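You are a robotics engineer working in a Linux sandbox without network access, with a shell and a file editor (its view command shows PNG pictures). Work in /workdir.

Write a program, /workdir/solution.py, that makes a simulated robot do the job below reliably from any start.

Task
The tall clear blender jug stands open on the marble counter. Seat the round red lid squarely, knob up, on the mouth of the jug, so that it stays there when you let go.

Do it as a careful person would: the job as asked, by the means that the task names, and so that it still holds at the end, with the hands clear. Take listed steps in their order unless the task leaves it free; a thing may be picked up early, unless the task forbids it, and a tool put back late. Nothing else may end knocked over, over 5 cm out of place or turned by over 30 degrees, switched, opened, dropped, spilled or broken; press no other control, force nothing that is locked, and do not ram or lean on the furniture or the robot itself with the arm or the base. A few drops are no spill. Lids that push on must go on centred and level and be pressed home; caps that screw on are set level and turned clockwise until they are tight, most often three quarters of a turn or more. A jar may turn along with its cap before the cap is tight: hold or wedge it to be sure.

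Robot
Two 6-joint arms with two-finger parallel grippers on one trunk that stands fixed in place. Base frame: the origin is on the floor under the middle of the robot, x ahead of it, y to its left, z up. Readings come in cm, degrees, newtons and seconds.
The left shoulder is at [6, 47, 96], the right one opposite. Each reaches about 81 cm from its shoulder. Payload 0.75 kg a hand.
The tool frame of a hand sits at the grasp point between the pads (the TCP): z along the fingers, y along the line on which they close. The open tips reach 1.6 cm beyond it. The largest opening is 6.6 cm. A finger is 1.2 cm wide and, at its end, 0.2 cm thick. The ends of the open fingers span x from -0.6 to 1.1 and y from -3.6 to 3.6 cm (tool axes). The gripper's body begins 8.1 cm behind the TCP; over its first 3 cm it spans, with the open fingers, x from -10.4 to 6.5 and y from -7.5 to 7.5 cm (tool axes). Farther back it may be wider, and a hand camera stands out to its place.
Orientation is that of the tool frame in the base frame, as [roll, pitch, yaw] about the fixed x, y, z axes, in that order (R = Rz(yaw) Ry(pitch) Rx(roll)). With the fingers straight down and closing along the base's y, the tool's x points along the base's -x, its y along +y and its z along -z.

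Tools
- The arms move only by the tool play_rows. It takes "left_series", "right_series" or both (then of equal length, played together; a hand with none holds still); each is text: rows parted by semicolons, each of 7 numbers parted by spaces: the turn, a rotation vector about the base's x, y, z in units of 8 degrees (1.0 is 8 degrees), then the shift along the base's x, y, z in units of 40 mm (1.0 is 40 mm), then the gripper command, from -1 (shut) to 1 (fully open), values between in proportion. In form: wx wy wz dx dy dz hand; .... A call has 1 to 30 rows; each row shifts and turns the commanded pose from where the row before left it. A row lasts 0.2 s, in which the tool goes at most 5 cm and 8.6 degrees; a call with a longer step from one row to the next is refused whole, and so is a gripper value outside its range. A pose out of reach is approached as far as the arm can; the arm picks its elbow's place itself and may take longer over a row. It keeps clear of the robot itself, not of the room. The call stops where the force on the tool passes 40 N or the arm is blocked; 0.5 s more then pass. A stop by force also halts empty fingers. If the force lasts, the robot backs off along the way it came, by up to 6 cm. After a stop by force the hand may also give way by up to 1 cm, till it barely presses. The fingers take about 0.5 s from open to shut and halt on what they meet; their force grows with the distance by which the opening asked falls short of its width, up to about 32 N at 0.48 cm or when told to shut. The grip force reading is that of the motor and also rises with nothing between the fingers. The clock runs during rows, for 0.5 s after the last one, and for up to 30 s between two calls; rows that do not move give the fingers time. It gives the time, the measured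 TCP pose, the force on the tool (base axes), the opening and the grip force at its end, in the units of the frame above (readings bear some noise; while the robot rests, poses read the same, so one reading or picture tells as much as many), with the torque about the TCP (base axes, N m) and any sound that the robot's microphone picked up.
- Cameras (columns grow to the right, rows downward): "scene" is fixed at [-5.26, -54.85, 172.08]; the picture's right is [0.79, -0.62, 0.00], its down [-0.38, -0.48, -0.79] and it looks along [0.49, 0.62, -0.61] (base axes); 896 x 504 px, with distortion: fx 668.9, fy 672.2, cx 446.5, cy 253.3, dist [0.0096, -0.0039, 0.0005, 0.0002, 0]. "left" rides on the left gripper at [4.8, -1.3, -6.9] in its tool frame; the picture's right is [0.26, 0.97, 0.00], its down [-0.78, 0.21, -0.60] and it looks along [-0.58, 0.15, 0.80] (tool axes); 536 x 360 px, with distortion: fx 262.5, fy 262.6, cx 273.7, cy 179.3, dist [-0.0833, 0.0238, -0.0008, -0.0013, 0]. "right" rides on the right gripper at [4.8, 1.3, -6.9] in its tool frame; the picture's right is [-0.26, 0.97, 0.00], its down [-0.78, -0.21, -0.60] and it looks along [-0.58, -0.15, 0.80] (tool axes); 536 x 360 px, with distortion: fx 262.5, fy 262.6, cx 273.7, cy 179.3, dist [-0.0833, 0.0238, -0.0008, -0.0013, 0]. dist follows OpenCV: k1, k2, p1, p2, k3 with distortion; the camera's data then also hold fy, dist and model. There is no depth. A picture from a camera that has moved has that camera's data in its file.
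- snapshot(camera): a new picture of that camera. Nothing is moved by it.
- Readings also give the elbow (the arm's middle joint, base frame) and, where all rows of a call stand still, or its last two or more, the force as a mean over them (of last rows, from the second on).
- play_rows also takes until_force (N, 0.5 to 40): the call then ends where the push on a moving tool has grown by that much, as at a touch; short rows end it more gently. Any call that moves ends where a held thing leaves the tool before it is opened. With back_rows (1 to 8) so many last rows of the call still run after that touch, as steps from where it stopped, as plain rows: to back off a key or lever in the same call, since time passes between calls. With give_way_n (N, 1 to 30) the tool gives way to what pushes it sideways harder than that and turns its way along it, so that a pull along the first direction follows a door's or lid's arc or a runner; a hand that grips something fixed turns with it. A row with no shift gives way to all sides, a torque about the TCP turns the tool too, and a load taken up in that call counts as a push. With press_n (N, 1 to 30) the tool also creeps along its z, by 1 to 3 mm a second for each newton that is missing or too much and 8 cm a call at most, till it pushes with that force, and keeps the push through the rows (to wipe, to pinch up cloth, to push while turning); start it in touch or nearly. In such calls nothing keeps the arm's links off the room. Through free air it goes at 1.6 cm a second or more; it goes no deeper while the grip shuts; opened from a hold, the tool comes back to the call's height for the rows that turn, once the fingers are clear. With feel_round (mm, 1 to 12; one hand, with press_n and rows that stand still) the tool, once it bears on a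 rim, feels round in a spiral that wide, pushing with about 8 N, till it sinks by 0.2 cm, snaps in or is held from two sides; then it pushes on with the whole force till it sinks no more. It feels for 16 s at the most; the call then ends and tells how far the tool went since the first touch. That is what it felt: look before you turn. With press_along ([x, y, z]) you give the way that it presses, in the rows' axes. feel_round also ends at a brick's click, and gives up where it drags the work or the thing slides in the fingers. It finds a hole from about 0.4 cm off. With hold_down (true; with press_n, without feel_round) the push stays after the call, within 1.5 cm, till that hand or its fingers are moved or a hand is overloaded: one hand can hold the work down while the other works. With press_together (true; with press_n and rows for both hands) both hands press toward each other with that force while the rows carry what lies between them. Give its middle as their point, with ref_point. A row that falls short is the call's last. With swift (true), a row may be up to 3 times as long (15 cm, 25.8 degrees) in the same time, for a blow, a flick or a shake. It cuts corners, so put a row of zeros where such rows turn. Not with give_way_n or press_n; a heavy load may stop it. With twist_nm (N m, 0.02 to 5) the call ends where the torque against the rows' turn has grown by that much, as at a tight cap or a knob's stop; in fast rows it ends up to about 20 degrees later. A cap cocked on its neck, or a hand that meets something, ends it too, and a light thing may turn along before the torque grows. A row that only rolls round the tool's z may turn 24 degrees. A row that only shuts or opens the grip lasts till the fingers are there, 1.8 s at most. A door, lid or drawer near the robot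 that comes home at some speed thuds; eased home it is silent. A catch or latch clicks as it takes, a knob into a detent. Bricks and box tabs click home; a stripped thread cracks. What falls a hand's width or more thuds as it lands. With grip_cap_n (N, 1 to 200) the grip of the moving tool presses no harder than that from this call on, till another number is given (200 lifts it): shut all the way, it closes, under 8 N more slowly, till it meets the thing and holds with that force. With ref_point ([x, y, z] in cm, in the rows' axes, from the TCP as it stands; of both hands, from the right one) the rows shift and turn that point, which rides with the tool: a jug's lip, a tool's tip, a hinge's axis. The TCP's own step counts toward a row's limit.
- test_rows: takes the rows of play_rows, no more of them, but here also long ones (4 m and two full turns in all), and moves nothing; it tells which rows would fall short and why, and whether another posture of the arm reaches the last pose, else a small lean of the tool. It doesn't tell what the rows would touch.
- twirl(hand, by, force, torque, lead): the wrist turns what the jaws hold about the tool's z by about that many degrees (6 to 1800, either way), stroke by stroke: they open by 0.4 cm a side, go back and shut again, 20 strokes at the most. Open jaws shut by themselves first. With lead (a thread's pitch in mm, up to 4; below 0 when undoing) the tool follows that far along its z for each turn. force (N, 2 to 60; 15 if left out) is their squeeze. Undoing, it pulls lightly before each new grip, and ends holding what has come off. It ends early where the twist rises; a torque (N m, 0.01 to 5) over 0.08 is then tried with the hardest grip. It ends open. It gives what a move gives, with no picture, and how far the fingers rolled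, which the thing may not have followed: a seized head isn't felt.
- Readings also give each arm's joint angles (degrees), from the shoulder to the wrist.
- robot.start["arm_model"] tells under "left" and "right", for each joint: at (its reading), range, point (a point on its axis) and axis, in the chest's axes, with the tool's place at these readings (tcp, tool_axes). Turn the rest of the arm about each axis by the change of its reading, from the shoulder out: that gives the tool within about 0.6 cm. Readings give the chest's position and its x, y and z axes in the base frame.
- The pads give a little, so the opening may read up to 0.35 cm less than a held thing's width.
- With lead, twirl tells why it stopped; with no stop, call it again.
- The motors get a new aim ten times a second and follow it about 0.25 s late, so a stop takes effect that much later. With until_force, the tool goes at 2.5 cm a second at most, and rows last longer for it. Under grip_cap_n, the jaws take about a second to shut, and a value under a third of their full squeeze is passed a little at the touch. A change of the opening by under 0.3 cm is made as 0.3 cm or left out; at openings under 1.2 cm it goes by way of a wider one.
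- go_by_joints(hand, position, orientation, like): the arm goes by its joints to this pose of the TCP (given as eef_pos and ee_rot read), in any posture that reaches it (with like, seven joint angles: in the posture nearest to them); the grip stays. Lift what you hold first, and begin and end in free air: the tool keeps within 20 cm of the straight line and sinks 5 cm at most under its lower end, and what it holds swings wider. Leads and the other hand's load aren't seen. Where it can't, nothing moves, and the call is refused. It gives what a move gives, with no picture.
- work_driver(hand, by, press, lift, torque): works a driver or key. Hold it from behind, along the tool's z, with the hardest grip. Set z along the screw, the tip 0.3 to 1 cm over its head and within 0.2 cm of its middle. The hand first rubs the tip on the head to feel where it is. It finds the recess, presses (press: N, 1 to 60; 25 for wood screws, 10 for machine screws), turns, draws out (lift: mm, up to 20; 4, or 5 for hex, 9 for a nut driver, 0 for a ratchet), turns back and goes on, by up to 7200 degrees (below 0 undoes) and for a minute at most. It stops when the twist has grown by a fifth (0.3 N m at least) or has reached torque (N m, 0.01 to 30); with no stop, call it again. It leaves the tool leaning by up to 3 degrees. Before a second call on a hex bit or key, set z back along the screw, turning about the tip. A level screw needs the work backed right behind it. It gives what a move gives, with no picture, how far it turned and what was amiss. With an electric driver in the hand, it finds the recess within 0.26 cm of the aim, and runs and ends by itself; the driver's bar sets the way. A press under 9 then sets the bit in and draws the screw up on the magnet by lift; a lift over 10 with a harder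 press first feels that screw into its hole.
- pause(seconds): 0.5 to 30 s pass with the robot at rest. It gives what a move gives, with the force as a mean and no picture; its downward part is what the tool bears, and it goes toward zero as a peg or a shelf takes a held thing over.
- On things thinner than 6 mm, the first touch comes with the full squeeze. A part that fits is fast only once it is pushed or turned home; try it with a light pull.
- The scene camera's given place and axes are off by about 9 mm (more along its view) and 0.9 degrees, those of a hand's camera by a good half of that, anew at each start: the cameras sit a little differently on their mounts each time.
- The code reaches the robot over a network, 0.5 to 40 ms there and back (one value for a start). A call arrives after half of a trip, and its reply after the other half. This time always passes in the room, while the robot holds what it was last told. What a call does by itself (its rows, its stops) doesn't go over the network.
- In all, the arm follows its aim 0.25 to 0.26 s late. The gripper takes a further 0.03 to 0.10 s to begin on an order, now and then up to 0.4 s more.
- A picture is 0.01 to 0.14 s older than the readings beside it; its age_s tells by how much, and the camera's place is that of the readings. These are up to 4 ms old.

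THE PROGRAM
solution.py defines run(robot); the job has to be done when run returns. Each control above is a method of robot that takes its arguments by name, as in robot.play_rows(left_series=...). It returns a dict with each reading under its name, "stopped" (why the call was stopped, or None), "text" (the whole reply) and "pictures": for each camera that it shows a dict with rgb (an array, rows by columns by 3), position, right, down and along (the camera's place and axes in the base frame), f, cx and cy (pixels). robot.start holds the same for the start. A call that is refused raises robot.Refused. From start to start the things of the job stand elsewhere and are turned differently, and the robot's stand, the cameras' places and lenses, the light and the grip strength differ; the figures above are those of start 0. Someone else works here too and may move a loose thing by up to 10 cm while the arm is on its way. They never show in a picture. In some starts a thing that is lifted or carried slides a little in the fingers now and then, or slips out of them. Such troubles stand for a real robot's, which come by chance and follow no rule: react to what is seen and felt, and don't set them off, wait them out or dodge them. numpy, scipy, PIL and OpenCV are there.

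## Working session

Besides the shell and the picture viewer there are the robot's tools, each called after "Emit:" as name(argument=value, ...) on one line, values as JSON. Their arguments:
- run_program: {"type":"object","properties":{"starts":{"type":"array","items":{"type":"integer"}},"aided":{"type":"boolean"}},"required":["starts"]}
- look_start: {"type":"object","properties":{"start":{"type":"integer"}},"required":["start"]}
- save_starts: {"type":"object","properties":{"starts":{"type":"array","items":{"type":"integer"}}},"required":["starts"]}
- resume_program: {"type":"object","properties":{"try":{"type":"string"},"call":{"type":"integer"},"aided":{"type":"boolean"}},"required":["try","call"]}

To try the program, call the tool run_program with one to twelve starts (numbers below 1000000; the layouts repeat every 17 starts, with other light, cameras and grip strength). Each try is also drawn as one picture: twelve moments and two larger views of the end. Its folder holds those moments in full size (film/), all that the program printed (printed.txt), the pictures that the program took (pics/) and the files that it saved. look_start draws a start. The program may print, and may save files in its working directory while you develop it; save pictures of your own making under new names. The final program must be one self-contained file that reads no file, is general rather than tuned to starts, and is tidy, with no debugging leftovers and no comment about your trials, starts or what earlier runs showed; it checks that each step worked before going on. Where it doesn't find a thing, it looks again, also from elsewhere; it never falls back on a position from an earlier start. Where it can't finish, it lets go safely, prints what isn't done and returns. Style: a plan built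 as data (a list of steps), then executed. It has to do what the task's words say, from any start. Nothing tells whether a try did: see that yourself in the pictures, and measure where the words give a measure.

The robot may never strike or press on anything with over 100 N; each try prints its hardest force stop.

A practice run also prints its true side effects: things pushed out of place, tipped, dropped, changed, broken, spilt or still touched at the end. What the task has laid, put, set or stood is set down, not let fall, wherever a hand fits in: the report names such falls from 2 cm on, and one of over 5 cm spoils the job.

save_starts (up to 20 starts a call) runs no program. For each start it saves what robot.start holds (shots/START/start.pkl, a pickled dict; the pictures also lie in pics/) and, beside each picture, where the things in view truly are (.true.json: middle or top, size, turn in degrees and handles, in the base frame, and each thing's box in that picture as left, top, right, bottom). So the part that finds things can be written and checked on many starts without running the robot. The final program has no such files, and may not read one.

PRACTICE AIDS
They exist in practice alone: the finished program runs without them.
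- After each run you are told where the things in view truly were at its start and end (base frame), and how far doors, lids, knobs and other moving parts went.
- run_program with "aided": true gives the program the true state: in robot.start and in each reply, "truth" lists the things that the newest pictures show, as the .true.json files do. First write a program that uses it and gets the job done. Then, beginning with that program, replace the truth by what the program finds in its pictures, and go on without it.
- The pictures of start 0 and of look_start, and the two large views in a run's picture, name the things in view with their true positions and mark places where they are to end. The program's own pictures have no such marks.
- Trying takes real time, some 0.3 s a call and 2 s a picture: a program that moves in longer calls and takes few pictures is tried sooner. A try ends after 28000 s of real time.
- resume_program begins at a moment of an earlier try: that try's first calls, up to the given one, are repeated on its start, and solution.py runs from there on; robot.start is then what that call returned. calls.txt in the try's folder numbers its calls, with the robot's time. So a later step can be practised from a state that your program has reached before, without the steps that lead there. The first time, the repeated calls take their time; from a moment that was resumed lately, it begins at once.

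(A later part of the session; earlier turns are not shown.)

```bash
cd /workdir && cat mk.sh && cat dbg.py && cat x2.py && wc -l src/*.py
```

```text
#!/bin/sh
cat src/a_head.py src/b_geom.py src/c_fingers.py src/d_lid.py src/e_jug.py src/f_arm.py src/g_job.py "$@" > solution.py && python3 -m pyflakes solution.py 2>/dev/null; python3 -c "import ast;ast.parse(open('solution.py').read())"

# ---- development only: record calls, pictures and truth
import pickle
_out=open('trace.txt','w')
def say(*a): print(*a,file=_out,flush=True)
class Spy:
    def __init__(s,robot):
        s.robot=robot; s.start=robot.start; s.Refused=robot.Refused; s.r=dict(robot.start); s.log=[]; s.T={}; s.tag=''; s.note(robot.start); s.n=0
    def note(s,r):
        for t in r.get('truth',[]): s.T[t['name']]=t
    @property
    def lid(s): return np.array(s.T['blender lid']['centre'])
    @property
    def jug(s):
        j=s.T['blender jug']; y=np.radians(j['yaw']); return np.array([*(np.array(j['centre'][:2])-1.95*np.array([-np.sin(y),np.cos(y)])),110.5])
    def play_rows(s,**k):
        r=s.robot.play_rows(**k); s.r=r; s.n+=1
        h='left' if 'left_series' in k else 'right'
        d=np.array([[float(v) for v in row.split()] for row in k[h+'_series'].split(';')])
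        say('    #%d %.1f'%(s.n,r['t']),h[0],'by',(d[:,3:6].sum(0)*4).round(2),'at',r[h+'_eef_pos'],'p%.1f'%r[h+'_ee_rot'][1],'F',r[h+'_wrist_force'],'J',[int(r[h+'_joint angles'][i]) for i in (3,4,5)],'op',r[h+'_opening'],k.get('press_n',''),('STOP '+r['stopped']) if r['stopped'] else '',('HEARD '+r['heard']) if r.get('heard') else '')
        return r
    def snapshot(s,camera):
        r=s.robot.snapshot(camera=camera); s.note(r); s.n+=1
        seen={t['name']:t for t in r.get('truth',[]) if 'blender' in t['name']}
        s.log.append(dict(tag=s.tag,cam=camera,pic=r['pictures'][camera],truth=seen,read={k:v for k,v in s.r.items() if k not in('pictures','truth','text','arm_model')}))
        say('  snap',len(s.log)-1,'#%d'%s.n,s.tag,camera,*([] if not seen else ['lid',s.lid,s.T['blender lid'].get('tilt'),'jug',s.jug[:2].round(2),s.T['blender jug'].get('tilt')]))
        return r
    def __getattr__(s,n): return getattr(s.robot,n)
def _tagged(name,show=None):
    f=getattr(Job,name)
    def g(self,*a,**k):
        old=self.robot.tag; self.robot.tag=name
        if show is None: say('STEP',name,*[x.name if isinstance(x,Arm) else x for x in a])
        try: r=f(self,*a,**k)
        except Setback as e: say('SETBACK in',name,e); raise
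        finally: self.robot.tag=old
        if show: show(self,r,*a)
        return r
    setattr(Job,name,g)
def _hold(self,r,arm,*a):
    m=way_to_knob(arm,self.held_lid(arm),0,0); g=self.in_hand
    say('HOLD op',arm.opening,'miss',np.round([m@arm.forward,m@np.cross(UP,arm.forward),m[2]],2),'axis',np.degrees(np.arctan2(g[1][:2],-g[1][2])).round(1))
def _over(self,r,*a):
    t=self.robot.lid-self.robot.jug-2*UP if self.robot.T else STILL
    say('OVER',r[0].round(2),'true',t.round(2),'turn',r[1].round(1),'kept',np.round(self.kept,2))
for n in ('take','set_on_deck','watch_jug','bring_to_jug','come_over_jug','seat','press_home','let_go','confirm','clear_hands'): _tagged(n)
_tagged('calibrate',lambda s,r,a:say(a.name,'offset',a.camera_offset.round(3)))
_tagged('survey',lambda s,r:say('SURVEY',s.lid[:3].round(1),s.jug.round(1)))
_tagged('find_rim',lambda s,r:say('RIM',s.rim[:3].round(2),np.degrees(s.rim[3:]).round(1)))
_tagged('check_hold',_hold); _tagged('lid_over_rim',_over)
_search=search_jug
def search_jug(*a):
    p,s=_search(*a); say('JUGSCORE %.2f'%s,p.round(2)); return p,s
_run=run
def run(robot):
    spy=Spy(robot)
    try: _run(spy)
    finally: pickle.dump(spy.log,open('log.pkl','wb'))

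# ---- data collection: centring by truth, first touch off centre
AIMS=((0.55,0),(0,0),(0,0),(0,0),(0,0))
_lor=Job.lid_over_rim
def lid_over_rim(self,p,w):
    o,t=_lor(self,p,w); true=self.robot.lid-self.robot.jug-2*UP
    return true,t
Job.lid_over_rim=lid_over_rim
def peak(self,placer):
    self.robot.snapshot(camera='right' if placer.name=='left' else 'left')
Job.peak=peak
   32 src/a_head.py
  100 src/b_geom.py
   59 src/c_fingers.py
  103 src/d_lid.py
  119 src/e_jug.py
  110 src/f_arm.py
  319 src/g_job.py
  842 total
```

```bash
cd /workdir && cat src/a_head.py src/b_geom.py src/c_fingers.py src/d_lid.py
```

```text
"""Seat the red lid on the blender jug."""
from itertools import product

import cv2
import numpy as np
from scipy.ndimage import map_coordinates, maximum_filter
from scipy.optimize import least_squares, minimize
from scipy.spatial.transform import Rotation

UP, STILL = np.array([0.0, 0.0, 1.0]), np.zeros(3)
OPEN, SHUT = 1.0, -1.0

# Sizes and heights in cm.
COUNTER_Z, DECK_Z = 90.0, 83.3
LID_RADIUS, LID_THICKNESS = 6.87, 2.2
KNOB_RADIUS, KNOB_TOP = 2.3, 4.0
JUG_HEIGHT, RIM_RADIUS, TAPER = 20.5, 6.5, 0.09
RIM_Z = COUNTER_Z + JUG_HEIGHT
SUPPORTS = (COUNTER_Z, DECK_Z, RIM_Z)
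DECK_FRONT_X, FARTHEST_X, WIDEST_Y = 21.0, 62.0, 45.0
END,LINE_RADIUS,EDGE_RADIUS,LMAX=.21,6.5,6.6,0
DIRECTIONS, CHANCE = 16, 0.25

WRIST_TO_TCP, EASY_STRETCH, STEEPEST_TILT = 20.0, 58.0, 62
PAD = np.array([0.35, 0.0, 1.15])            # middle of the gripping pads (tool axes)
WATCH_TILT, WATCH_SPOT = 42, np.array([-6.6, 1.7, 16.3])
LOOKOUTS = ((16, 10, 128, 15, 28), (10, 4, 108, 40, 5), (20, 22, 130, 40, 25))
GRASP_STAGES = ((13, 7.5, 2.5), (5, 3.2, 0.6), (0, 1.1, 0.3), (0, 0.2, 0.22))
PRESS_FORCES = (5, 12, 18, 23, 27, 30)
AIMS = ((0, 0), (0, 0), (0.25, 0), (-0.25, 0), (0, 0.25), (0, -0.25))
DECK_SPOT = np.array([9.0, 2.0, DECK_Z])
ROUNDS = 4

# ------------------------------------------------------------------ geometry

def unit(v):
    return v / np.maximum(np.linalg.norm(v, axis=-1, keepdims=True), 1e-9)


def flat(v):
    """The horizontal part of a vector."""
    return np.asarray(v, float) * [1, 1, 0]


def turn_between(a, b):
    """The least rotation that takes direction a to direction b."""
    a, b = unit(a), unit(b)
    normal = np.cross(a, b)
    return Rotation.from_rotvec(unit(normal) * np.arctan2(np.linalg.norm(normal), a @ b)).as_matrix()


def degrees_between(a, b):
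    return np.degrees(np.arccos(np.clip(unit(a) @ unit(b), -1, 1)))


def axis_of(pose):
    """A round thing's pose is five numbers: its centre and the two slopes of its axis."""
    return unit(np.concatenate([pose[..., 3:], np.ones_like(pose[..., :1])], -1))


def round_pose(centre, axis=UP):
    return np.r_[centre, axis[:2] / axis[2]]


def spokes(pose, angles):
    """Unit vectors across a round thing's axis; angle 0 is about the base's x."""
    axis = axis_of(pose)
    first = unit(np.cross([0.0, 1.0, 0.0], axis))[..., None, :]
    second = np.cross(axis[..., None, :], first)
    return np.cos(angles)[..., None] * first + np.sin(angles)[..., None] * second


def ring(pose, radius, height, count=48):
    angles = np.arange(count) * 2 * np.pi / count
    return (pose[..., :3] + height * axis_of(pose))[..., None, :] + radius * spokes(pose, angles)


def sample(image, pixels):
    return map_coordinates(image, [pixels[..., 1], pixels[..., 0]], order=1, mode="nearest")


def blurred(image, sigma):
    return cv2.GaussianBlur(np.asarray(image, np.float32), (0, 0), sigma)


class View:
    """A picture with its camera; `hidden` marks the pixels that the fingers may cover."""

    def __init__(self, picture):
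        self.rgb = np.asarray(picture["rgb"], np.float32)
        self.origin = np.array(picture["position"], float)
        self.axes = np.array([picture[name] for name in ("right", "down", "along")], float)
        self.focal = np.array([picture["f"], picture.get("fy", picture["f"])], float)
        self.middle = np.array([picture["cx"], picture["cy"]], float)
        self.dist = np.array(picture.get("dist", np.zeros(5)), float)
        self.size = np.array(self.rgb.shape[1::-1])
        self.hidden = np.zeros(self.rgb.shape[:2], np.uint8)

    def to_plane(self, points):
        """Points on the camera's undistorted picture plane, at distance 1."""
        local = (points - self.origin) @ self.axes.T
        return local[..., :2] / np.maximum(local[..., 2:], 0.3)

    def project(self, points):
        x, y = np.moveaxis(self.to_plane(points), -1, 0)
        k1, k2, p1, p2, k3 = self.dist
        r2 = np.minimum(x * x + y * y, 3.0)
        gain = 1 + r2 * (k1 + r2 * (k2 + r2 * k3))
        u = x * gain + 2 * p1 * x * y + p2 * (r2 + 2 * x * x)
        v = y * gain + 2 * p2 * x * y + p1 * (r2 + 2 * y * y)
        return np.stack([u, v], -1) * self.focal + self.middle

    def undistort(self, pixels):
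        bent = ((pixels - self.middle) / self.focal).reshape(-1, 1, 2)
        until = (cv2.TERM_CRITERIA_COUNT, 20, 0)
        return cv2.undistortPointsIter(bent, np.eye(3), self.dist, None, None, until).reshape(-1, 2)

    def rays(self, pixels):
        plane = self.undistort(pixels)
        return unit(np.c_[plane, np.ones(len(plane))] @ self.axes)

    def curve(self, points, tangents):
        """The pixels of points on a curve and the curve's normals there."""
        pixels = self.project(points)
        along = unit(self.project(points + 0.01 * tangents) - pixels)
        return pixels, along[..., ::-1] * [1, -1]

    def shows(self, pixels, margin=3):
        inside = np.all((pixels >= margin) & (pixels < self.size - margin), -1)
        u, v = np.moveaxis(np.clip(pixels, 0, self.size - 1).astype(int), -1, 0)
        return inside & (self.hidden[v, u] == 0)


# --------------------------------------------------------- seeing the fingers

TIP_FRONT, TIP_BACK, TIP_Z = 1.0, -0.12, 1.65


def finger_corners(opening, side):
    """A finger's two tip corners, each with the way its edge runs back (tool axes)."""
    y = side * opening / 2
    return (np.array([TIP_FRONT, y, TIP_Z]), np.array([0.195, 0.34 * side, -1.0]),
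            np.array([TIP_BACK, y, TIP_Z]), np.array([-0.17, 0.0, -1.0]))


def finger_outline(opening):
    points, tangents = [], []
    for side in (1, -1):
        front, outer, back, inner = finger_corners(opening, side)
        edges = ((front, 2.2 * outer, 1, 14), (back, 2.6 * inner, -1, 14), (front, back - front, -1, 6))
        for corner, edge, sense, count in edges:
            points.append(corner + np.linspace(0.1, 0.95, count)[:, None] * edge)
            tangents.append(np.tile(sense * side * unit(edge), (count, 1)))
    return np.vstack(points), np.vstack(tangents)


def camera_offset(shots):
    """How far a hand's camera sits from its nominal place (tool axes), from where its
    dark fingers show. A shot is (view, TCP, tool axes, opening)."""
    shades = [blurred(np.log(view.rgb.max(2) + 15), 1.0) for view, *_ in shots]

    def contrast(offset, reach):
        total = 0
        for (view, tcp, axes, opening), shade in zip(shots, shades):
            points, tangents = finger_outline(opening)
            pixels, normals = view.curve(tcp + (points - offset[..., None, :]) @ axes.T, tangents @ axes.T)
            step = sample(shade, pixels + reach * normals) - sample(shade, pixels - reach * normals)
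            total = total + np.tanh(step / 0.7).mean(-1)
        return total / len(shots)

    view, _, axes, _ = shots[0]
    across, deep = np.arange(-1.4, 1.41, 0.12), np.arange(-1.5, 1.51, 0.3)
    grid = np.stack(np.meshgrid(across, across, deep), -1).reshape(-1, 3) @ view.axes @ axes
    offset = grid[contrast(grid, 4).argmax()]
    for reach in (3, 1.5):
        simplex = offset + np.vstack([np.zeros(3), 0.1 * np.eye(3)])
        offset = minimize(lambda x: -contrast(x, reach), offset, method="Nelder-Mead",
                          options={"initial_simplex": simplex, "xatol": 0.005}).x
    return offset


def mask_fingers(view, tcp, axes, opening):
    for side in (1, -1):
        front, outer, back, inner = finger_corners(opening, side)
        outer, inner = outer + [0.08, 0.1 * side, 0], inner - [0.1, 0, 0]
        lengths = np.linspace(0, 7.5, 16)[:, None]
        border = np.vstack([front + lengths * outer, (back + lengths * inner)[::-1]])
        polygon = np.round(view.project(tcp + border @ axes.T)).astype(np.int32)
        cv2.fillPoly(view.hidden, [polygon], 1)
    view.hidden = cv2.dilate(view.hidden, np.ones((9, 9), np.uint8))


# ------------------------------------------------------------- seeing the lid

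def red_mask(view):
    red, green, blue = np.moveaxis(blurred(view.rgb, 0.8), -1, 0)
    excess = red - np.maximum(green, blue)
    mask = (excess > 25) & (excess > 0.36 * red) & (green - blue < 0.3 * excess) & (view.hidden == 0)
    return cv2.morphologyEx(mask.astype(np.uint8), cv2.MORPH_OPEN, np.ones((3, 3), np.uint8))


def red_outlines(view):
    """The outlines of the largest red patches, to a fraction of a pixel. Dim patches are
    passed over: they are mirror images in the doors of the appliances."""
    mask = red_mask(view)
    redness = blurred(view.rgb @ np.float32([1, -0.5, -0.5]), 0.7)
    soft = blurred(mask, 2.5)
    slopes = [cv2.Sobel(soft, cv2.CV_32F, *order) for order in ((1, 0), (0, 1))]
    contours = cv2.findContours(mask, cv2.RETR_EXTERNAL, cv2.CHAIN_APPROX_NONE)[0]
    for contour in sorted(contours, key=cv2.contourArea, reverse=True)[:3]:
        pixels = contour[::1 + len(contour) // 400, 0].astype(float)
        normals = -unit(np.stack([sample(slope, pixels) for slope in slopes], -1))
        steps = np.arange(-4, 4.1, 0.5)
        profile = sample(redness, pixels[:, None] + steps[:, None] * normals[:, None])
        fall = np.maximum(profile[:, :-1] - profile[:, 1:], 0)
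        weight = np.maximum(fall - 0.4 * fall.max(1, keepdims=True), 0) + 1e-9
        pixels = pixels + (weight @ (steps[1:] - 0.25) / weight.sum(1))[:, None] * normals
        crisp = fall.sum(1) > 0.45 * profile.max(1)
        free = view.shows(pixels, 4) & view.shows(pixels + 3 * normals, 0)
        patch = cv2.fillPoly(np.zeros_like(mask), [contour], 1) > 0
        if patch.sum() > 300 and np.percentile(view.rgb[patch, 0], 80) > 105 and (crisp & free).sum() > 40:
            yield pixels[crisp & free], contour[:, 0].astype(float)


def lid_hulls(view, pose):
    """The outlines of the lid's disc and of its knob on the picture plane."""
    parts = ((LID_RADIUS, 0, LID_THICKNESS), (KNOB_RADIUS, LID_THICKNESS, KNOB_TOP))
    for radius, low, high in parts:
        points = view.to_plane(np.vstack([ring(pose, radius, low), ring(pose, radius, high)]))
        yield points[cv2.convexHull(points.astype(np.float32), returnPoints=False)[:, 0]]


def beyond_lid(view, pose, plane_points):
    """How many pixels outside (+) or inside (-) the lid's outline these points lie."""
    distances = []
    for hull in lid_hulls(view, pose):
        normals = unit(np.roll(hull, -1, 0) - hull)[:, ::-1] * [1, -1]
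        distances.append((plane_points @ normals.T - (hull * normals).sum(1)).max(1))
    return np.minimum(*distances) * view.focal[0]


def fit_lid(view, outline, start, expected, spread):
    """Fit the lid's pose (centre of its underside) to an outline. Points that lie well inside
    the fit count little, since things in front of the lid cut into its outline."""
    points = view.undistort(outline)
    pose = start
    for inner, outer in ((12, 40), (3, 6), (0.8, 0.8)):
        def misfit(x):
            distance = beyond_lid(view, x, points)
            scale = np.where(distance < 0, inner, outer)
            robust = np.sign(distance) * scale * np.sqrt(np.log1p((distance / scale) ** 2))
            return np.r_[robust * 4 / np.sqrt(inner * len(points)), (x - expected) / spread]
        pose = least_squares(misfit, pose, x_scale=[1, 1, 1, 0.1, 0.1], xtol=1e-5, max_nfev=40).x
    return pose, np.abs(beyond_lid(view, pose, points)) < 1.5


def lid_overlap(view, pose, contour):
    """How well the lid at this pose and the red patch cover each other, from 0 to 1."""
    step = 2 + int(np.sqrt(cv2.contourArea(contour.astype(np.float32))) / 40)
    pixels = np.mgrid[0:view.size[0]:step, 0:view.size[1]:step].reshape(2, -1).T
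    pixels = pixels[view.shows(pixels)]
    patch = cv2.fillPoly(np.zeros_like(view.hidden), [contour.astype(np.int32)], 1)
    red = patch[pixels[:, 1], pixels[:, 0]] > 0
    lid = beyond_lid(view, pose, view.undistort(pixels)) < 0
    return (red & lid).sum() / max((red | lid).sum(), 1)


def see_lid(view, expected=None, least_overlap=0.75):
    """The lid's pose in a view, or None. It is sought where expected, then at the heights of
    everything it may rest on."""
    heights = SUPPORTS if expected is None else (expected[2],)
    slopes = np.zeros(2) if expected is None else expected[3:]
    spread = np.array([30, 30, 3, 0.1, 0.1])
    best, best_overlap = None, least_overlap
    for outline, contour in red_outlines(view):
        starts = [] if expected is None else [expected]
        rays = view.rays(contour)
        for height in heights:
            distances = (height + LID_THICKNESS - view.origin[2]) / rays[:, 2]
            ahead = (distances > 0) & (distances < 200)
            if ahead.mean() > 0.7:
                middle = np.median(view.origin + rays[ahead] * distances[ahead, None], 0)
                starts.append(np.r_[middle[:2], height, slopes])
        for start in starts:
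            pose, on_outline = fit_lid(view, outline, start, start, spread)
            plausible = abs(pose[2] - start[2]) < 6 and degrees_between(axis_of(pose), UP) < 30
            plausible &= pose[0] < FARTHEST_X and abs(pose[1]) < WIDEST_Y
            overlap = lid_overlap(view, pose, contour) if plausible and on_outline.mean() > 0.4 else 0
            if overlap > best_overlap:
                best, best_overlap = pose, overlap
            if best_overlap > 0.93:
                return best
    return best
```

```bash
cd /workdir && cat src/e_jug.py src/f_arm.py
```

```text
# ------------------------------------------------------------- seeing the jug

def jug_outline(view, pose, rim_count, side_count, radius=RIM_RADIUS):
    """Pixels and outward normals round the rim (near half first), then down the jug's two sides.
    A jug's pose is that of its rim."""
    centre, axis = pose[..., None, :3], axis_of(pose)[..., None, :]
    sight = view.origin - centre
    above = (sight * axis).sum(-1, keepdims=True)
    near = unit(sight - above * axis)
    across = np.cross(axis, near)
    angles = ((np.arange(rim_count) + 0.5) / rim_count - 0.25)[:, None] * 2 * np.pi
    radial = np.cos(angles) * near + np.sin(angles) * across
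    points, tangents = [centre + radius * radial], [np.cross(radial, axis)]
    grazing = np.clip((radius + TAPER * above) / (sight * near).sum(-1, keepdims=True), -0.99, 0.99)
    depths = np.linspace(0.5, 0.6 * JUG_HEIGHT, side_count)[:, None]
    for side in (1, -1):
        radial = grazing * near + side * np.sqrt(1 - grazing ** 2) * across
        down = -axis - TAPER * radial
        points.append(centre + radius * radial + depths * down)
        tangents.append(np.broadcast_to(side * down, points[-1].shape))
    return view.curve(np.concatenate(points, -2), np.concatenate(tangents, -2))


def line_maps(view):
    """For each direction and pixel, from 0 to 1, whether a line or edge runs there.
    A faint line counts as much as a bold one, for the jug is clear."""
    shade = view.rgb.mean(2)
    y, x = np.mgrid[-10:11, -10:11]
    strength = []
    for angle in np.arange(DIRECTIONS) * np.pi / DIRECTIONS:
        across, along = x * np.cos(angle) + y * np.sin(angle), y * np.cos(angle) - x * np.sin(angle)
        bell = np.exp(-across ** 2 / 2 - along ** 2 / 32)
        bell /= bell.sum()
        edge, ridge = across * bell, (1 - across ** 2) * bell
        strength.append(np.hypot(cv2.filter2D(shade, -1, edge), cv2.filter2D(shade, -1, ridge - ridge.sum() * bell)))
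    strength = np.array(strength)
    rival = maximum_filter(strength, (7, 5, 5), mode=("wrap", "nearest", "nearest"))
    return (strength / (rival + 1e-6)) ** 2 * strength ** 2 / (strength ** 2 + 0.25)


def outline_support(view, maps, poses, rim_count, side_count):
    """How well the line maps bear out each point of a jug's outline, and which points show."""
    pixels, normals = jug_outline(view, poses, rim_count, side_count)
    direction = np.round(np.arctan2(normals[..., 1], normals[..., 0]) * DIRECTIONS / np.pi).astype(int)
    u, v = np.moveaxis(np.clip(np.round(pixels), 0, view.size - 1).astype(int), -1, 0)
    return maps[direction % DIRECTIONS, v, u], view.shows(pixels)


def search_jug(view, expected, spread, count):
    """The best fitting jug within `spread` of the expected pose, and its score."""
    random = np.random.default_rng(0)
    maps = line_maps(view)

    def scores(maps, poses, *counts):
        support, shown = outline_support(view, maps, poses, *counts)
        return np.where(shown, support, CHANCE).mean(-1)

    lenient = maximum_filter(maps, (1, 5, 5))
    poses = expected + random.uniform(-1, 1, (count, 5)) * spread
    rough = np.concatenate([scores(lenient, part, 24, 4) for part in np.array_split(poses, count // 10000)])
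    poses = poses[np.argsort(-rough)[:300]]
    step = np.minimum(spread, [1, 1, 1, 0.06, 0.06])
    for size in (0.6, 0.5, 0.4, 0.3, 0.3, 0.2, 0.2, 0.15, 0.1, 0.1, 0.07, 0.05):
        trials = poses[:, None] + random.normal(size=(len(poses), 24, 5)) * size * step
        trials[:, 0] = poses
        score = scores(maps, trials, 64, 10)
        order = np.argsort(-score.max(1))[:max(len(poses) * 2 // 3, 10)]
        poses = trials[order, score.argmax(1)[order]]
    return poses[0], score.max()


def see_jug(view, expected, spread, count):
    pose, score = search_jug(view, expected, spread, count)
    return pose if score > 0.45 else None


def fit_rim(view, pose):
    """Fit the rim to a fraction of a pixel. Its near half shows as a thin bright line; along its far
    half and down the sides the hazy wall ends on a darker background."""
    rim_count, side_count = 120, 24
    index = np.arange(rim_count + 2 * side_count)
    on_line = index < rim_count // 2
    usable = (index >= rim_count) | (np.abs(index % (rim_count // 2) - (rim_count - 2) / 4) < END * rim_count)
    shade = blurred(view.rgb.mean(2), 0.7)

    def outline(x):
        line = jug_outline(view, x, rim_count, side_count, LINE_RADIUS)
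        edge = jug_outline(view, x, rim_count, side_count, EDGE_RADIUS)
        return [np.where(on_line[:, None], a, b) for a, b in zip(line, edge)]

    for reach, slack in ((5, 1.5), (4, 0.8), (2.5, 0.5), (1.5, 0.4)):
        pixels, normals = outline(pose)
        steps = np.arange(-reach, reach + 0.01, 0.125)
        alongs = np.linspace(-2, 2, 5)[:, None, None, None] * (normals[:, None, ::-1] * [1, -1])

        def profile(shift):
            return sample(shade, pixels[:, None] + (steps[:, None] + shift) * normals[:, None] + alongs).mean(0)

        line = profile(0) - np.maximum(profile(-2), profile(2)) * LMAX - (1 - LMAX) * (profile(-2) + profile(2)) / 2
        edge = profile(-0.75) - profile(0.75)
        response = np.where(on_line[:, None], 2 * line, edge)
        peak = response.argmax(1)
        strength = np.maximum(response.max(1), 0) * usable * view.shows(pixels) * (peak > 0) * (peak < len(steps) - 1)
        weight, found = strength / (strength + 6), pixels + steps[peak, None] * normals

        def misfit(x):
            miss = ((outline(x)[0] - found) * normals).sum(1)
            return weight * np.sign(miss) * np.sqrt(np.log1p((miss / slack) ** 2))

        pose = least_squares(misfit, pose, x_scale=[1, 1, 1, 0.1, 0.1], xtol=1e-6, max_nfev=30).x
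    view.debug = found, weight, ((outline(pose)[0] - found) * normals).sum(1)
    return pose


def at_height(view, pose, height):
    """Where the line of sight to a thing comes to this height."""
    sight = pose[:3] - view.origin
    return view.origin + sight * (height - view.origin[2]) / sight[2]

# ------------------------------------------------------------------- the arms

class Setback(Exception):
    """A step did not work; the job is planned anew from how things now stand."""


def hand_axes(heading, tilt):
    """Tool axes for fingers that point along a heading, raised by `tilt` from straight down."""
    heading, tilt = np.radians([heading, tilt])
    z = np.array([np.sin(tilt) * np.cos(heading), np.sin(tilt) * np.sin(heading), -np.cos(tilt)])
    y = np.array([-np.sin(heading), np.cos(heading), 0.0])
    return np.column_stack([np.cross(y, z), y, z])


class Arm:
    """One arm with its hand camera. The soft joints trail their commands, so every move is
    reckoned from the measured pose."""

    def __init__(self, robot, readings, name):
        self.robot, self.readings, self.name = robot, readings, name
        self.side = 1 if name == "left" else -1
        self.shoulder = np.array(readings["chest position"]) + robot.start["arm_model"][name]["point"][1]
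        self.grip = OPEN
        self.camera_offset = np.zeros(3)
        self.heard_snap = False

    @property
    def tcp(self):
        return np.array(self.readings[self.name + "_eef_pos"], float)

    @property
    def axes(self):
        return Rotation.from_euler("xyz", self.readings[self.name + "_ee_rot"], degrees=True).as_matrix()

    @property
    def opening(self):
        return self.readings[self.name + "_opening"]

    @property
    def holding(self):
        return self.grip == SHUT and self.opening > 1.5 * KNOB_RADIUS

    @property
    def forward(self):
        return unit(flat(self.axes[:, 2]))

    def heading_to(self, point):
        return np.degrees(np.arctan2(*(point[:2] - self.shoulder[:2])[::-1]))

    def stretch(self, position, axes):
        """The distance from the shoulder to the wrist with the hand at this pose."""
        return np.linalg.norm(position - WRIST_TO_TCP * axes[:, 2] - self.shoulder)

    def play(self, count, by=STILL, turn=STILL, **options):
        """Shift (cm) and turn (rotation vector, degrees) in equal rows; tells what stopped them."""
        row = " ".join(f"{v:.5f}" for v in (*(turn / 8 / count), *(by / 4 / count), self.grip))
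        reply = self.robot.play_rows(**{self.name + "_series": ";".join([row] * count)}, **options)
        self.readings.update(reply)
        sounds = str(reply.get("heard"))
        self.heard_snap |= "snap" in sounds or "click" in sounds
        return reply["stopped"]

    def shift(self, by, turn=STILL, pace=1.5):
        """Go straight, by about `pace` cm a row at most."""
        count = int(max(np.linalg.norm(by) / pace, np.linalg.norm(turn) / (2 * pace))) + 1
        stopped = self.play(min(count, 30), by, turn)
        if stopped:
            raise Setback(f"the {self.name} arm {stopped}")

    def move(self, position, axes=None, pace=3.0):
        turn = STILL if axes is None else Rotation.from_matrix(axes @ self.axes.T).as_rotvec(degrees=True)
        self.shift(position - self.tcp, turn, pace)

    def nudge(self, by, turn=STILL, tolerance=0.15, pace=1.5):
        """Shift the hand by this much as measured, making up for what the joints lag."""
        goal = self.tcp + by
        self.shift(by if np.linalg.norm(by) > 1 else 0.7 * by, turn, pace)
        for _ in range(5):
            miss = goal - self.tcp
            if np.linalg.norm(miss) < tolerance:
                break
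            self.shift(0.6 * miss)

    def lower(self, by):
        """Sink the last few millimetres in small steps, holding to the line down to the goal."""
        goal = self.tcp + by
        for _ in range(int(-by[2] / 0.2) + 3):
            miss = goal - self.tcp
            if miss[2] > -0.05:
                break
            self.shift(0.7 * flat(miss) + max(miss[2], -0.2) * UP)

    def press(self, force, rows):
        """Push straight down; tells what cut the push short, if anything did."""
        return self.play(rows, press_n=force, press_along=[0, 0, -1])

    def set_grip(self, grip):
        self.grip = grip
        self.play(3)

    def shot(self, picture=None):
        picture = picture or self.robot.snapshot(camera=self.name)["pictures"][self.name]
        return View(picture), self.tcp, self.axes, self.opening

    def look(self):
        view, tcp, axes, opening = self.shot()
        view.origin = view.origin + axes @ self.camera_offset
        mask_fingers(view, tcp, axes, opening)
        return view
```

```bash
cd /workdir && cat src/g_job.py
```

```text
# -------------------------------------------------------------------- the job

def way_to_knob(arm, lid, back, clearance):
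    """The shift that puts the pads `back` short of the knob's axis and the fingertips `clearance`
    over the lid's top. The resting lid tells which way is truly up."""
    level = turn_between(axis_of(lid), UP)
    axes = level @ arm.axes
    lowest = min((axes @ finger_corners(arm.opening, side)[0])[2] for side in (1, -1))
    top = level @ (lid[:3] + LID_THICKNESS * axis_of(lid) - arm.tcp)
    return top - flat(axes @ PAD) - back * unit(flat(axes[:, 2])) + (clearance - lowest) * UP


class Job:
    """The steps of the job and what is known so far. The arm nearer to the jug places the lid,
    while the other one watches the rim from the side."""

    def __init__(self, robot):
        self.robot = robot
        readings = dict(robot.start)
        self.arms = [Arm(robot, readings, name) for name in ("right", "left")]
        self.lid = self.jug = None      # the lid's pose and the rim's centre, to a few centimetres
        self.rim = None                 # the rim's exact pose, as the watching hand sees it
        self.clear_points = None        # the points of the jug's outline that showed clearly then
        self.in_hand = None             # the held lid's centre and axis in the tool's axes
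        self.pressed_home = False

    # ---- finding things

    def calibrate(self, arm):
        """Learn how the hand's camera sits from its view of the fingers, before two backdrops."""
        shots = [arm.shot(self.robot.start["pictures"][arm.name])]
        arm.move(np.array([16, 42 * arm.side, 116]))
        arm.move(np.array([15, 22 * arm.side, 106]), hand_axes(-10 * arm.side, 5))
        shots.append(arm.shot())
        arm.camera_offset = camera_offset(shots)
        self.rest(arm)

    def rest(self, arm):
        arm.move(np.array([11, 28 * arm.side, 112]), hand_axes(-40 * arm.side, 25))

    def views(self, scene):
        """Views of the counter from one place after another, each with whether a hand took it."""
        yield View(scene or self.robot.snapshot(camera="scene")["pictures"]["scene"]), False
        for x, y, z, heading, tilt in LOOKOUTS:
            for arm in self.arms:
                arm.move(np.array([x, y * arm.side, z]), hand_axes(-heading * arm.side, tilt))
                view = arm.look()
                self.rest(arm)
                yield view, True

    def survey(self, scene=None):
        self.lid = self.jug = None
        for view, by_hand in self.views(scene):
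            lid = see_lid(view, least_overlap=0.6) if self.lid is None else None
            if lid is not None:
                support = DECK_Z if lid[0] < DECK_FRONT_X else RIM_Z if lid[2] > COUNTER_Z + 10 else COUNTER_Z
                self.lid = round_pose(np.r_[lid[:2], support] if by_hand else at_height(view, lid, support))
                if support == RIM_Z:
                    self.jug = self.lid[:3]
            if self.jug is None:
                spread = np.array([20, 28, 3, 0.1, 0.1] if by_hand else [20, 28, 1.5, 0, 0])
                rim = see_jug(view, round_pose([43, 4, RIM_Z]), spread, 400000 if by_hand else 100000)
                if rim is not None:
                    self.jug = np.r_[rim[:2], RIM_Z] if by_hand else at_height(view, rim, RIM_Z)
            if self.lid is not None and self.jug is not None:
                return
        raise Setback(f"the {'lid' if self.lid is None else 'jug'} is nowhere in sight")

    def find_rim(self, watcher):
        """Measure the rim; tells how far it lies from where the jug was thought to be."""
        view, before = watcher.look(), self.jug
        rim = see_jug(view, round_pose(self.jug), np.array([12, 12, 3.5, 0.11, 0.11]), 200000)
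        if rim is None:
            raise Setback("the jug is not where it was")
        self.rim = fit_rim(view, rim)
        self.jug = np.r_[self.rim[:2], RIM_Z]
        support, shown = outline_support(view, line_maps(view), self.rim, 64, 24)
        self.clear_points = shown & (support > 0.55)
        return np.linalg.norm(self.jug - before)

    def watch_jug(self, watcher):
        """Post the watching hand so that the whole rim shows between its fingers."""
        for _ in range(4):
            axes = hand_axes(watcher.heading_to(self.jug), WATCH_TILT)
            post = self.jug - axes @ (WATCH_SPOT * [1, watcher.side, 1])
            while watcher.stretch(post, axes) > EASY_STRETCH:
                post = post - 0.5 * unit(flat(axes[:, 2])) - 0.1 * UP
            watcher.move(post, axes)
            if self.find_rim(watcher) < 2.5:
                return
        raise Setback("the jug does not keep still")

    # ---- taking and carrying the lid

    def grasp_cost(self, grasp):
        """A good way to the lid is within reach, keeps the arm off the jug and runs straight ahead."""
        arm, heading, tilt = grasp
        axes, knob = hand_axes(heading, tilt), self.lid[:3] + KNOB_TOP * UP
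        wrist = knob - WRIST_TO_TCP * axes[:, 2]
        hand = np.linspace(knob - 7 * unit(flat(axes[:, 2])), wrist, 5)
        room = np.linalg.norm(flat(np.vstack([hand, np.linspace(wrist, arm.shoulder, 12)]) - self.jug), axis=1).min()
        return (3 * max(arm.stretch(knob, axes) + 2 - EASY_STRETCH, 0) + max(18.5 - room, 0)
                + 0.2 * max(abs(heading - arm.heading_to(knob)) - 50, 0) + 0.04 * abs(heading) + 0.15 * tilt)

    def placing_tilt(self, placer):
        """The fingers lean forward just as far as the reach to the jug calls for."""
        heading, above = placer.heading_to(self.jug), self.jug + 7.5 * UP
        within_reach = [tilt for tilt in range(44, STEEPEST_TILT, 2)
                        if placer.stretch(above, hand_axes(heading, tilt)) < EASY_STRETCH]
        return min(within_reach, default=STEEPEST_TILT)

    def take_from_deck(self, placer):
        self.take(placer, -62 * placer.side, self.placing_tilt(placer))

    def take(self, arm, heading, tilt):
        """Steer the open fingers round the knob by sight, shut them and lift."""
        lid, axes = self.lid, hand_axes(heading, tilt)
        arm.move(lid[:3] + 12 * UP - 16 * unit(flat(axes[:, 2])), axes)
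        stage = 0
        for _ in range(24):
            before, lid = lid, see_lid(arm.look(), lid)
            if lid is None:
                raise Setback("the lid is not where it was")
            if np.linalg.norm(lid[:2] - before[:2]) > (2.5 if stage else 6):
                raise Setback("the lid has moved")
            back, clearance, tolerance = GRASP_STAGES[stage]
            if np.linalg.norm(way_to_knob(arm, lid, back, clearance) * [1, 1, 0.6]) < tolerance:
                stage += 1
                if stage == len(GRASP_STAGES):
                    break
                back, clearance, tolerance = GRASP_STAGES[stage]
            roll = np.degrees(axis_of(lid) @ arm.axes[:, 1]) if clearance > 1 else 0
            arm.nudge(way_to_knob(arm, lid, back, clearance), -roll * arm.forward, 0.6 * tolerance)
        else:
            raise Setback("the fingers do not get to the knob")
        arm.set_grip(SHUT)
        self.check_hold(arm, lid)
        if arm.opening < 2 * KNOB_RADIUS - 0.2:
            arm.set_grip(OPEN)
            raise Setback("the knob is not squarely between the fingers")
        arm.nudge(3.5 * UP, tolerance=1, pace=1)
        self.check_hold(arm)

    def held_lid(self, arm):
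        centre, axis = self.in_hand
        return round_pose(arm.tcp + arm.axes @ centre, arm.axes @ axis)

    def check_hold(self, arm, expected=None):
        """See that the lid is still in the fingers, and how it sits there."""
        lid = see_lid(arm.look(), self.held_lid(arm) if expected is None else expected) if arm.holding else None
        if lid is None:
            raise Setback("the lid is not in the fingers")
        self.in_hand = (lid[:3] - arm.tcp) @ arm.axes, axis_of(lid) @ arm.axes

    def carry(self, arm, centre, heading=None):
        """Bring the held lid's centre to a place, keeping it level."""
        now = np.degrees(np.arctan2(arm.forward[1], arm.forward[0]))
        turn = STILL if heading is None else (heading - now) * UP
        offset = Rotation.from_rotvec(turn, degrees=True).apply(self.held_lid(arm)[:3] - arm.tcp)
        arm.shift(centre - offset - arm.tcp, turn, pace=2)
        self.check_hold(arm)

    def set_on_deck(self, arm):
        lid = self.held_lid(arm)[:3]
        spot = DECK_SPOT * [1, arm.side, 1]
        if lid[0] > DECK_FRONT_X:
            self.carry(arm, lid - 13 * arm.forward)
        self.carry(arm, np.r_[spot[:2], max(lid[2], DECK_Z + 5)], -60 * arm.side)
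        self.carry(arm, spot + 4 * UP)
        for _ in range(10):
            height = arm.tcp[2]
            arm.press(6, 8)
            if height - arm.tcp[2] < 0.15:
                break
        else:
            raise Setback("the lid does not come down on the deck")
        self.lid = round_pose([*self.held_lid(arm)[:2], DECK_Z])
        self.let_go(arm)
        if see_lid(arm.look(), self.lid) is None:
            raise Setback("the lid is not on the deck")
        arm.move(np.array([10, 14 * arm.side, 112]))

    def let_go(self, arm):
        arm.set_grip(OPEN)
        arm.nudge(4 * UP, tolerance=1)
        arm.shift(-9 * arm.forward)

    def bring_to_jug(self, placer):
        """Hold the lid high and short of the jug, where it hides nothing of the rim."""
        self.carry(placer, np.array([11, 9 * placer.side, RIM_Z + 5]))
        short = 15 * unit(flat(self.jug - placer.shoulder))
        self.carry(placer, self.jug + 7 * UP - short, placer.heading_to(self.jug))

    # ---- seating the lid

    def lid_over_rim(self, placer, watcher):
        """The lid's offset from the rim's centre and the turn that levels it, from one picture."""
        view = watcher.look()
        lid = see_lid(view, self.held_lid(placer), least_overlap=0.7) if placer.holding else None
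        if lid is None:
            raise Setback("the lid does not show over the jug")
        view.hidden |= cv2.dilate(red_mask(view), np.ones((11, 11), np.uint8))
        support, shown = outline_support(view, line_maps(view), self.rim, 64, 24)
        marks = support[shown & self.clear_points]
        self.kept = len(marks), marks.mean()
        if len(marks) > 8 and marks.mean() < 0.4:
            raise Setback("the jug has moved")
        up = axis_of(self.rim)
        turn = Rotation.from_matrix(turn_between(axis_of(lid), up)).as_rotvec(degrees=True)
        return turn_between(up, UP) @ (lid[:3] - self.rim[:3]), turn

    def centre_over_rim(self, placer, watcher, aim, gap, tolerance):
        """Hold the lid level, `gap` over the point aimed at; gives the way down to that point."""
        for _ in range(6):
            offset, turn = self.lid_over_rim(placer, watcher)
            miss = aim + gap * UP - offset
            if np.linalg.norm(miss * [1, 1, 0.3]) < tolerance and np.linalg.norm(turn) < 1 + tolerance:
                return aim - offset
            swing = np.cross(np.radians(turn), self.held_lid(placer)[:3] - placer.tcp)
            placer.nudge(miss - swing, turn, tolerance=0.6 * tolerance)
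        return aim - self.lid_over_rim(placer, watcher)[0]

    def come_over_jug(self, placer, watcher):
        if self.find_rim(watcher) > 3:
            raise Setback("the jug has moved")
        self.carry(placer, self.jug + 6.5 * UP - 4 * placer.forward)
        self.centre_over_rim(placer, watcher, STILL, 3.0, 0.6)

    def press_home(self, placer):
        """Press ever harder until the lid snaps home, then take the load off."""
        for force in PRESS_FORCES:
            if placer.heard_snap or placer.press(force, 7):
                break
        self.peak(placer)
        placer.press(1, 12)
        self.pressed_home = placer.heard_snap

    def peak(self, placer):
        pass

    def seat(self, placer, watcher):
        placer.heard_snap = False
        sight = unit(flat(self.rim[:3] - watcher.tcp))
        for along, across in AIMS:
            aim = along * sight + across * np.cross(UP, sight)
            placer.lower(self.centre_over_rim(placer, watcher, aim, 1.2, 0.25) + 0.1 * UP)
            self.lid_over_rim(placer, watcher)
            self.press_home(placer)
            if self.pressed_home:
                return
            self.lid_over_rim(placer, watcher)
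            placer.nudge(1.5 * UP, tolerance=0.4)
        raise Setback("the lid does not snap home")

    def confirm(self, watcher):
        lid = see_lid(watcher.look(), self.rim)
        if lid is None or np.linalg.norm(lid[:3] - self.rim[:3]) > 1 or degrees_between(axis_of(lid), axis_of(self.rim)) > 4:
            raise Setback("the lid does not sit squarely on the jug")

    def clear_hands(self):
        """Set down whatever is held and draw both hands back."""
        for arm in sorted(self.arms, key=lambda arm: arm.holding):
            if arm.holding and not self.pressed_home:
                arm.nudge(2.5 * UP, tolerance=1)
                self.set_on_deck(arm)
            elif arm.tcp[0] > DECK_FRONT_X - 5 or arm.tcp[2] < 100 or arm.grip == SHUT:
                self.let_go(arm)
                arm.move(np.r_[arm.tcp[:2], max(arm.tcp[2], 104)])
            self.rest(arm)

    # ---- the plan

    def plan(self):
        """The steps that are left, each as (what it is for, the step, its arguments)."""
        if self.pressed_home and self.lid[2] == RIM_Z:
            return []
        self.pressed_home = False
        placer, watcher = sorted(self.arms, key=lambda arm: np.linalg.norm(flat(self.jug - arm.shoulder)))
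        steps = []
        if np.linalg.norm(self.lid[:3] - DECK_SPOT * [1, 0, 1]) > 8:
            grasps = product(self.arms, range(-88, 89, 4), range(40, STEEPEST_TILT, 4))
            fetcher, heading, tilt = min(grasps, key=self.grasp_cost)
            steps += [("pick up the lid", self.take, fetcher, heading, tilt),
                      ("set the lid where both arms reach it", self.set_on_deck, fetcher)]
            if fetcher is placer:
                steps += [("make room", self.rest, placer)]
        return steps + [("watch the jug's mouth", self.watch_jug, watcher),
                        ("take the lid", self.take_from_deck, placer),
                        ("bring the lid to the jug", self.bring_to_jug, placer),
                        ("centre the lid over the jug", self.come_over_jug, placer, watcher),
                        ("seat the lid and press it home", self.seat, placer, watcher),
                        ("let go of the lid", self.let_go, placer),
                        ("check the lid", self.confirm, watcher),
                        ("clear the hands", self.rest, placer),
                        ("clear the hands", self.rest, watcher)]

    def execute(self, steps):
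        """Do the steps in their order; tells whether they all worked."""
        for purpose, step, *arguments in steps:
            try:
                step(*arguments)
            except (Setback, self.robot.Refused) as trouble:
                print(f"Could not {purpose}: {trouble}.")
                return False
        return True


def run(robot):
    job = Job(robot)
    opening = [("calibrate a hand camera", job.calibrate, arm) for arm in job.arms]
    opening.append(("find the lid and the jug", job.survey, robot.start["pictures"]["scene"]))
    fresh_start = [("clear the hands", job.clear_hands), ("find the lid and the jug", job.survey)]
    for round_number in range(ROUNDS):
        if job.execute(fresh_start if round_number else opening) and job.execute(job.plan()):
            print("The lid is pressed home on the jug.")
            return
    job.execute(fresh_start[:1])
    print("Not done: the lid is not seated on the jug.")
```

```bash
cd /workdir && sed -i "s/_tagged('survey',lambda s,r:/_tagged('survey',lambda s,r,*a:/; s/_tagged('find_rim',lambda s,r:/_tagged('find_rim',lambda s,r,*a:/" dbg.py && grep -n "_tagged(" dbg.py && ./mk.sh dbg.py x2.py
```

```text
29:def _tagged(name,show=None):
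46:for n in ('take','set_on_deck','watch_jug','bring_to_jug','come_over_jug','seat','press_home','let_go','confirm','clear_hands'): _tagged(n)
47:_tagged('calibrate',lambda s,r,a:say(a.name,'offset',a.camera_offset.round(3)))
48:_tagged('survey',lambda s,r,*a:say('SURVEY',s.lid[:3].round(1),s.jug.round(1)))
49:_tagged('find_rim',lambda s,r,*a:say('RIM',s.rim[:3].round(2),np.degrees(s.rim[3:]).round(1)))
50:_tagged('check_hold',_hold); _tagged('lid_over_rim',_over)
```

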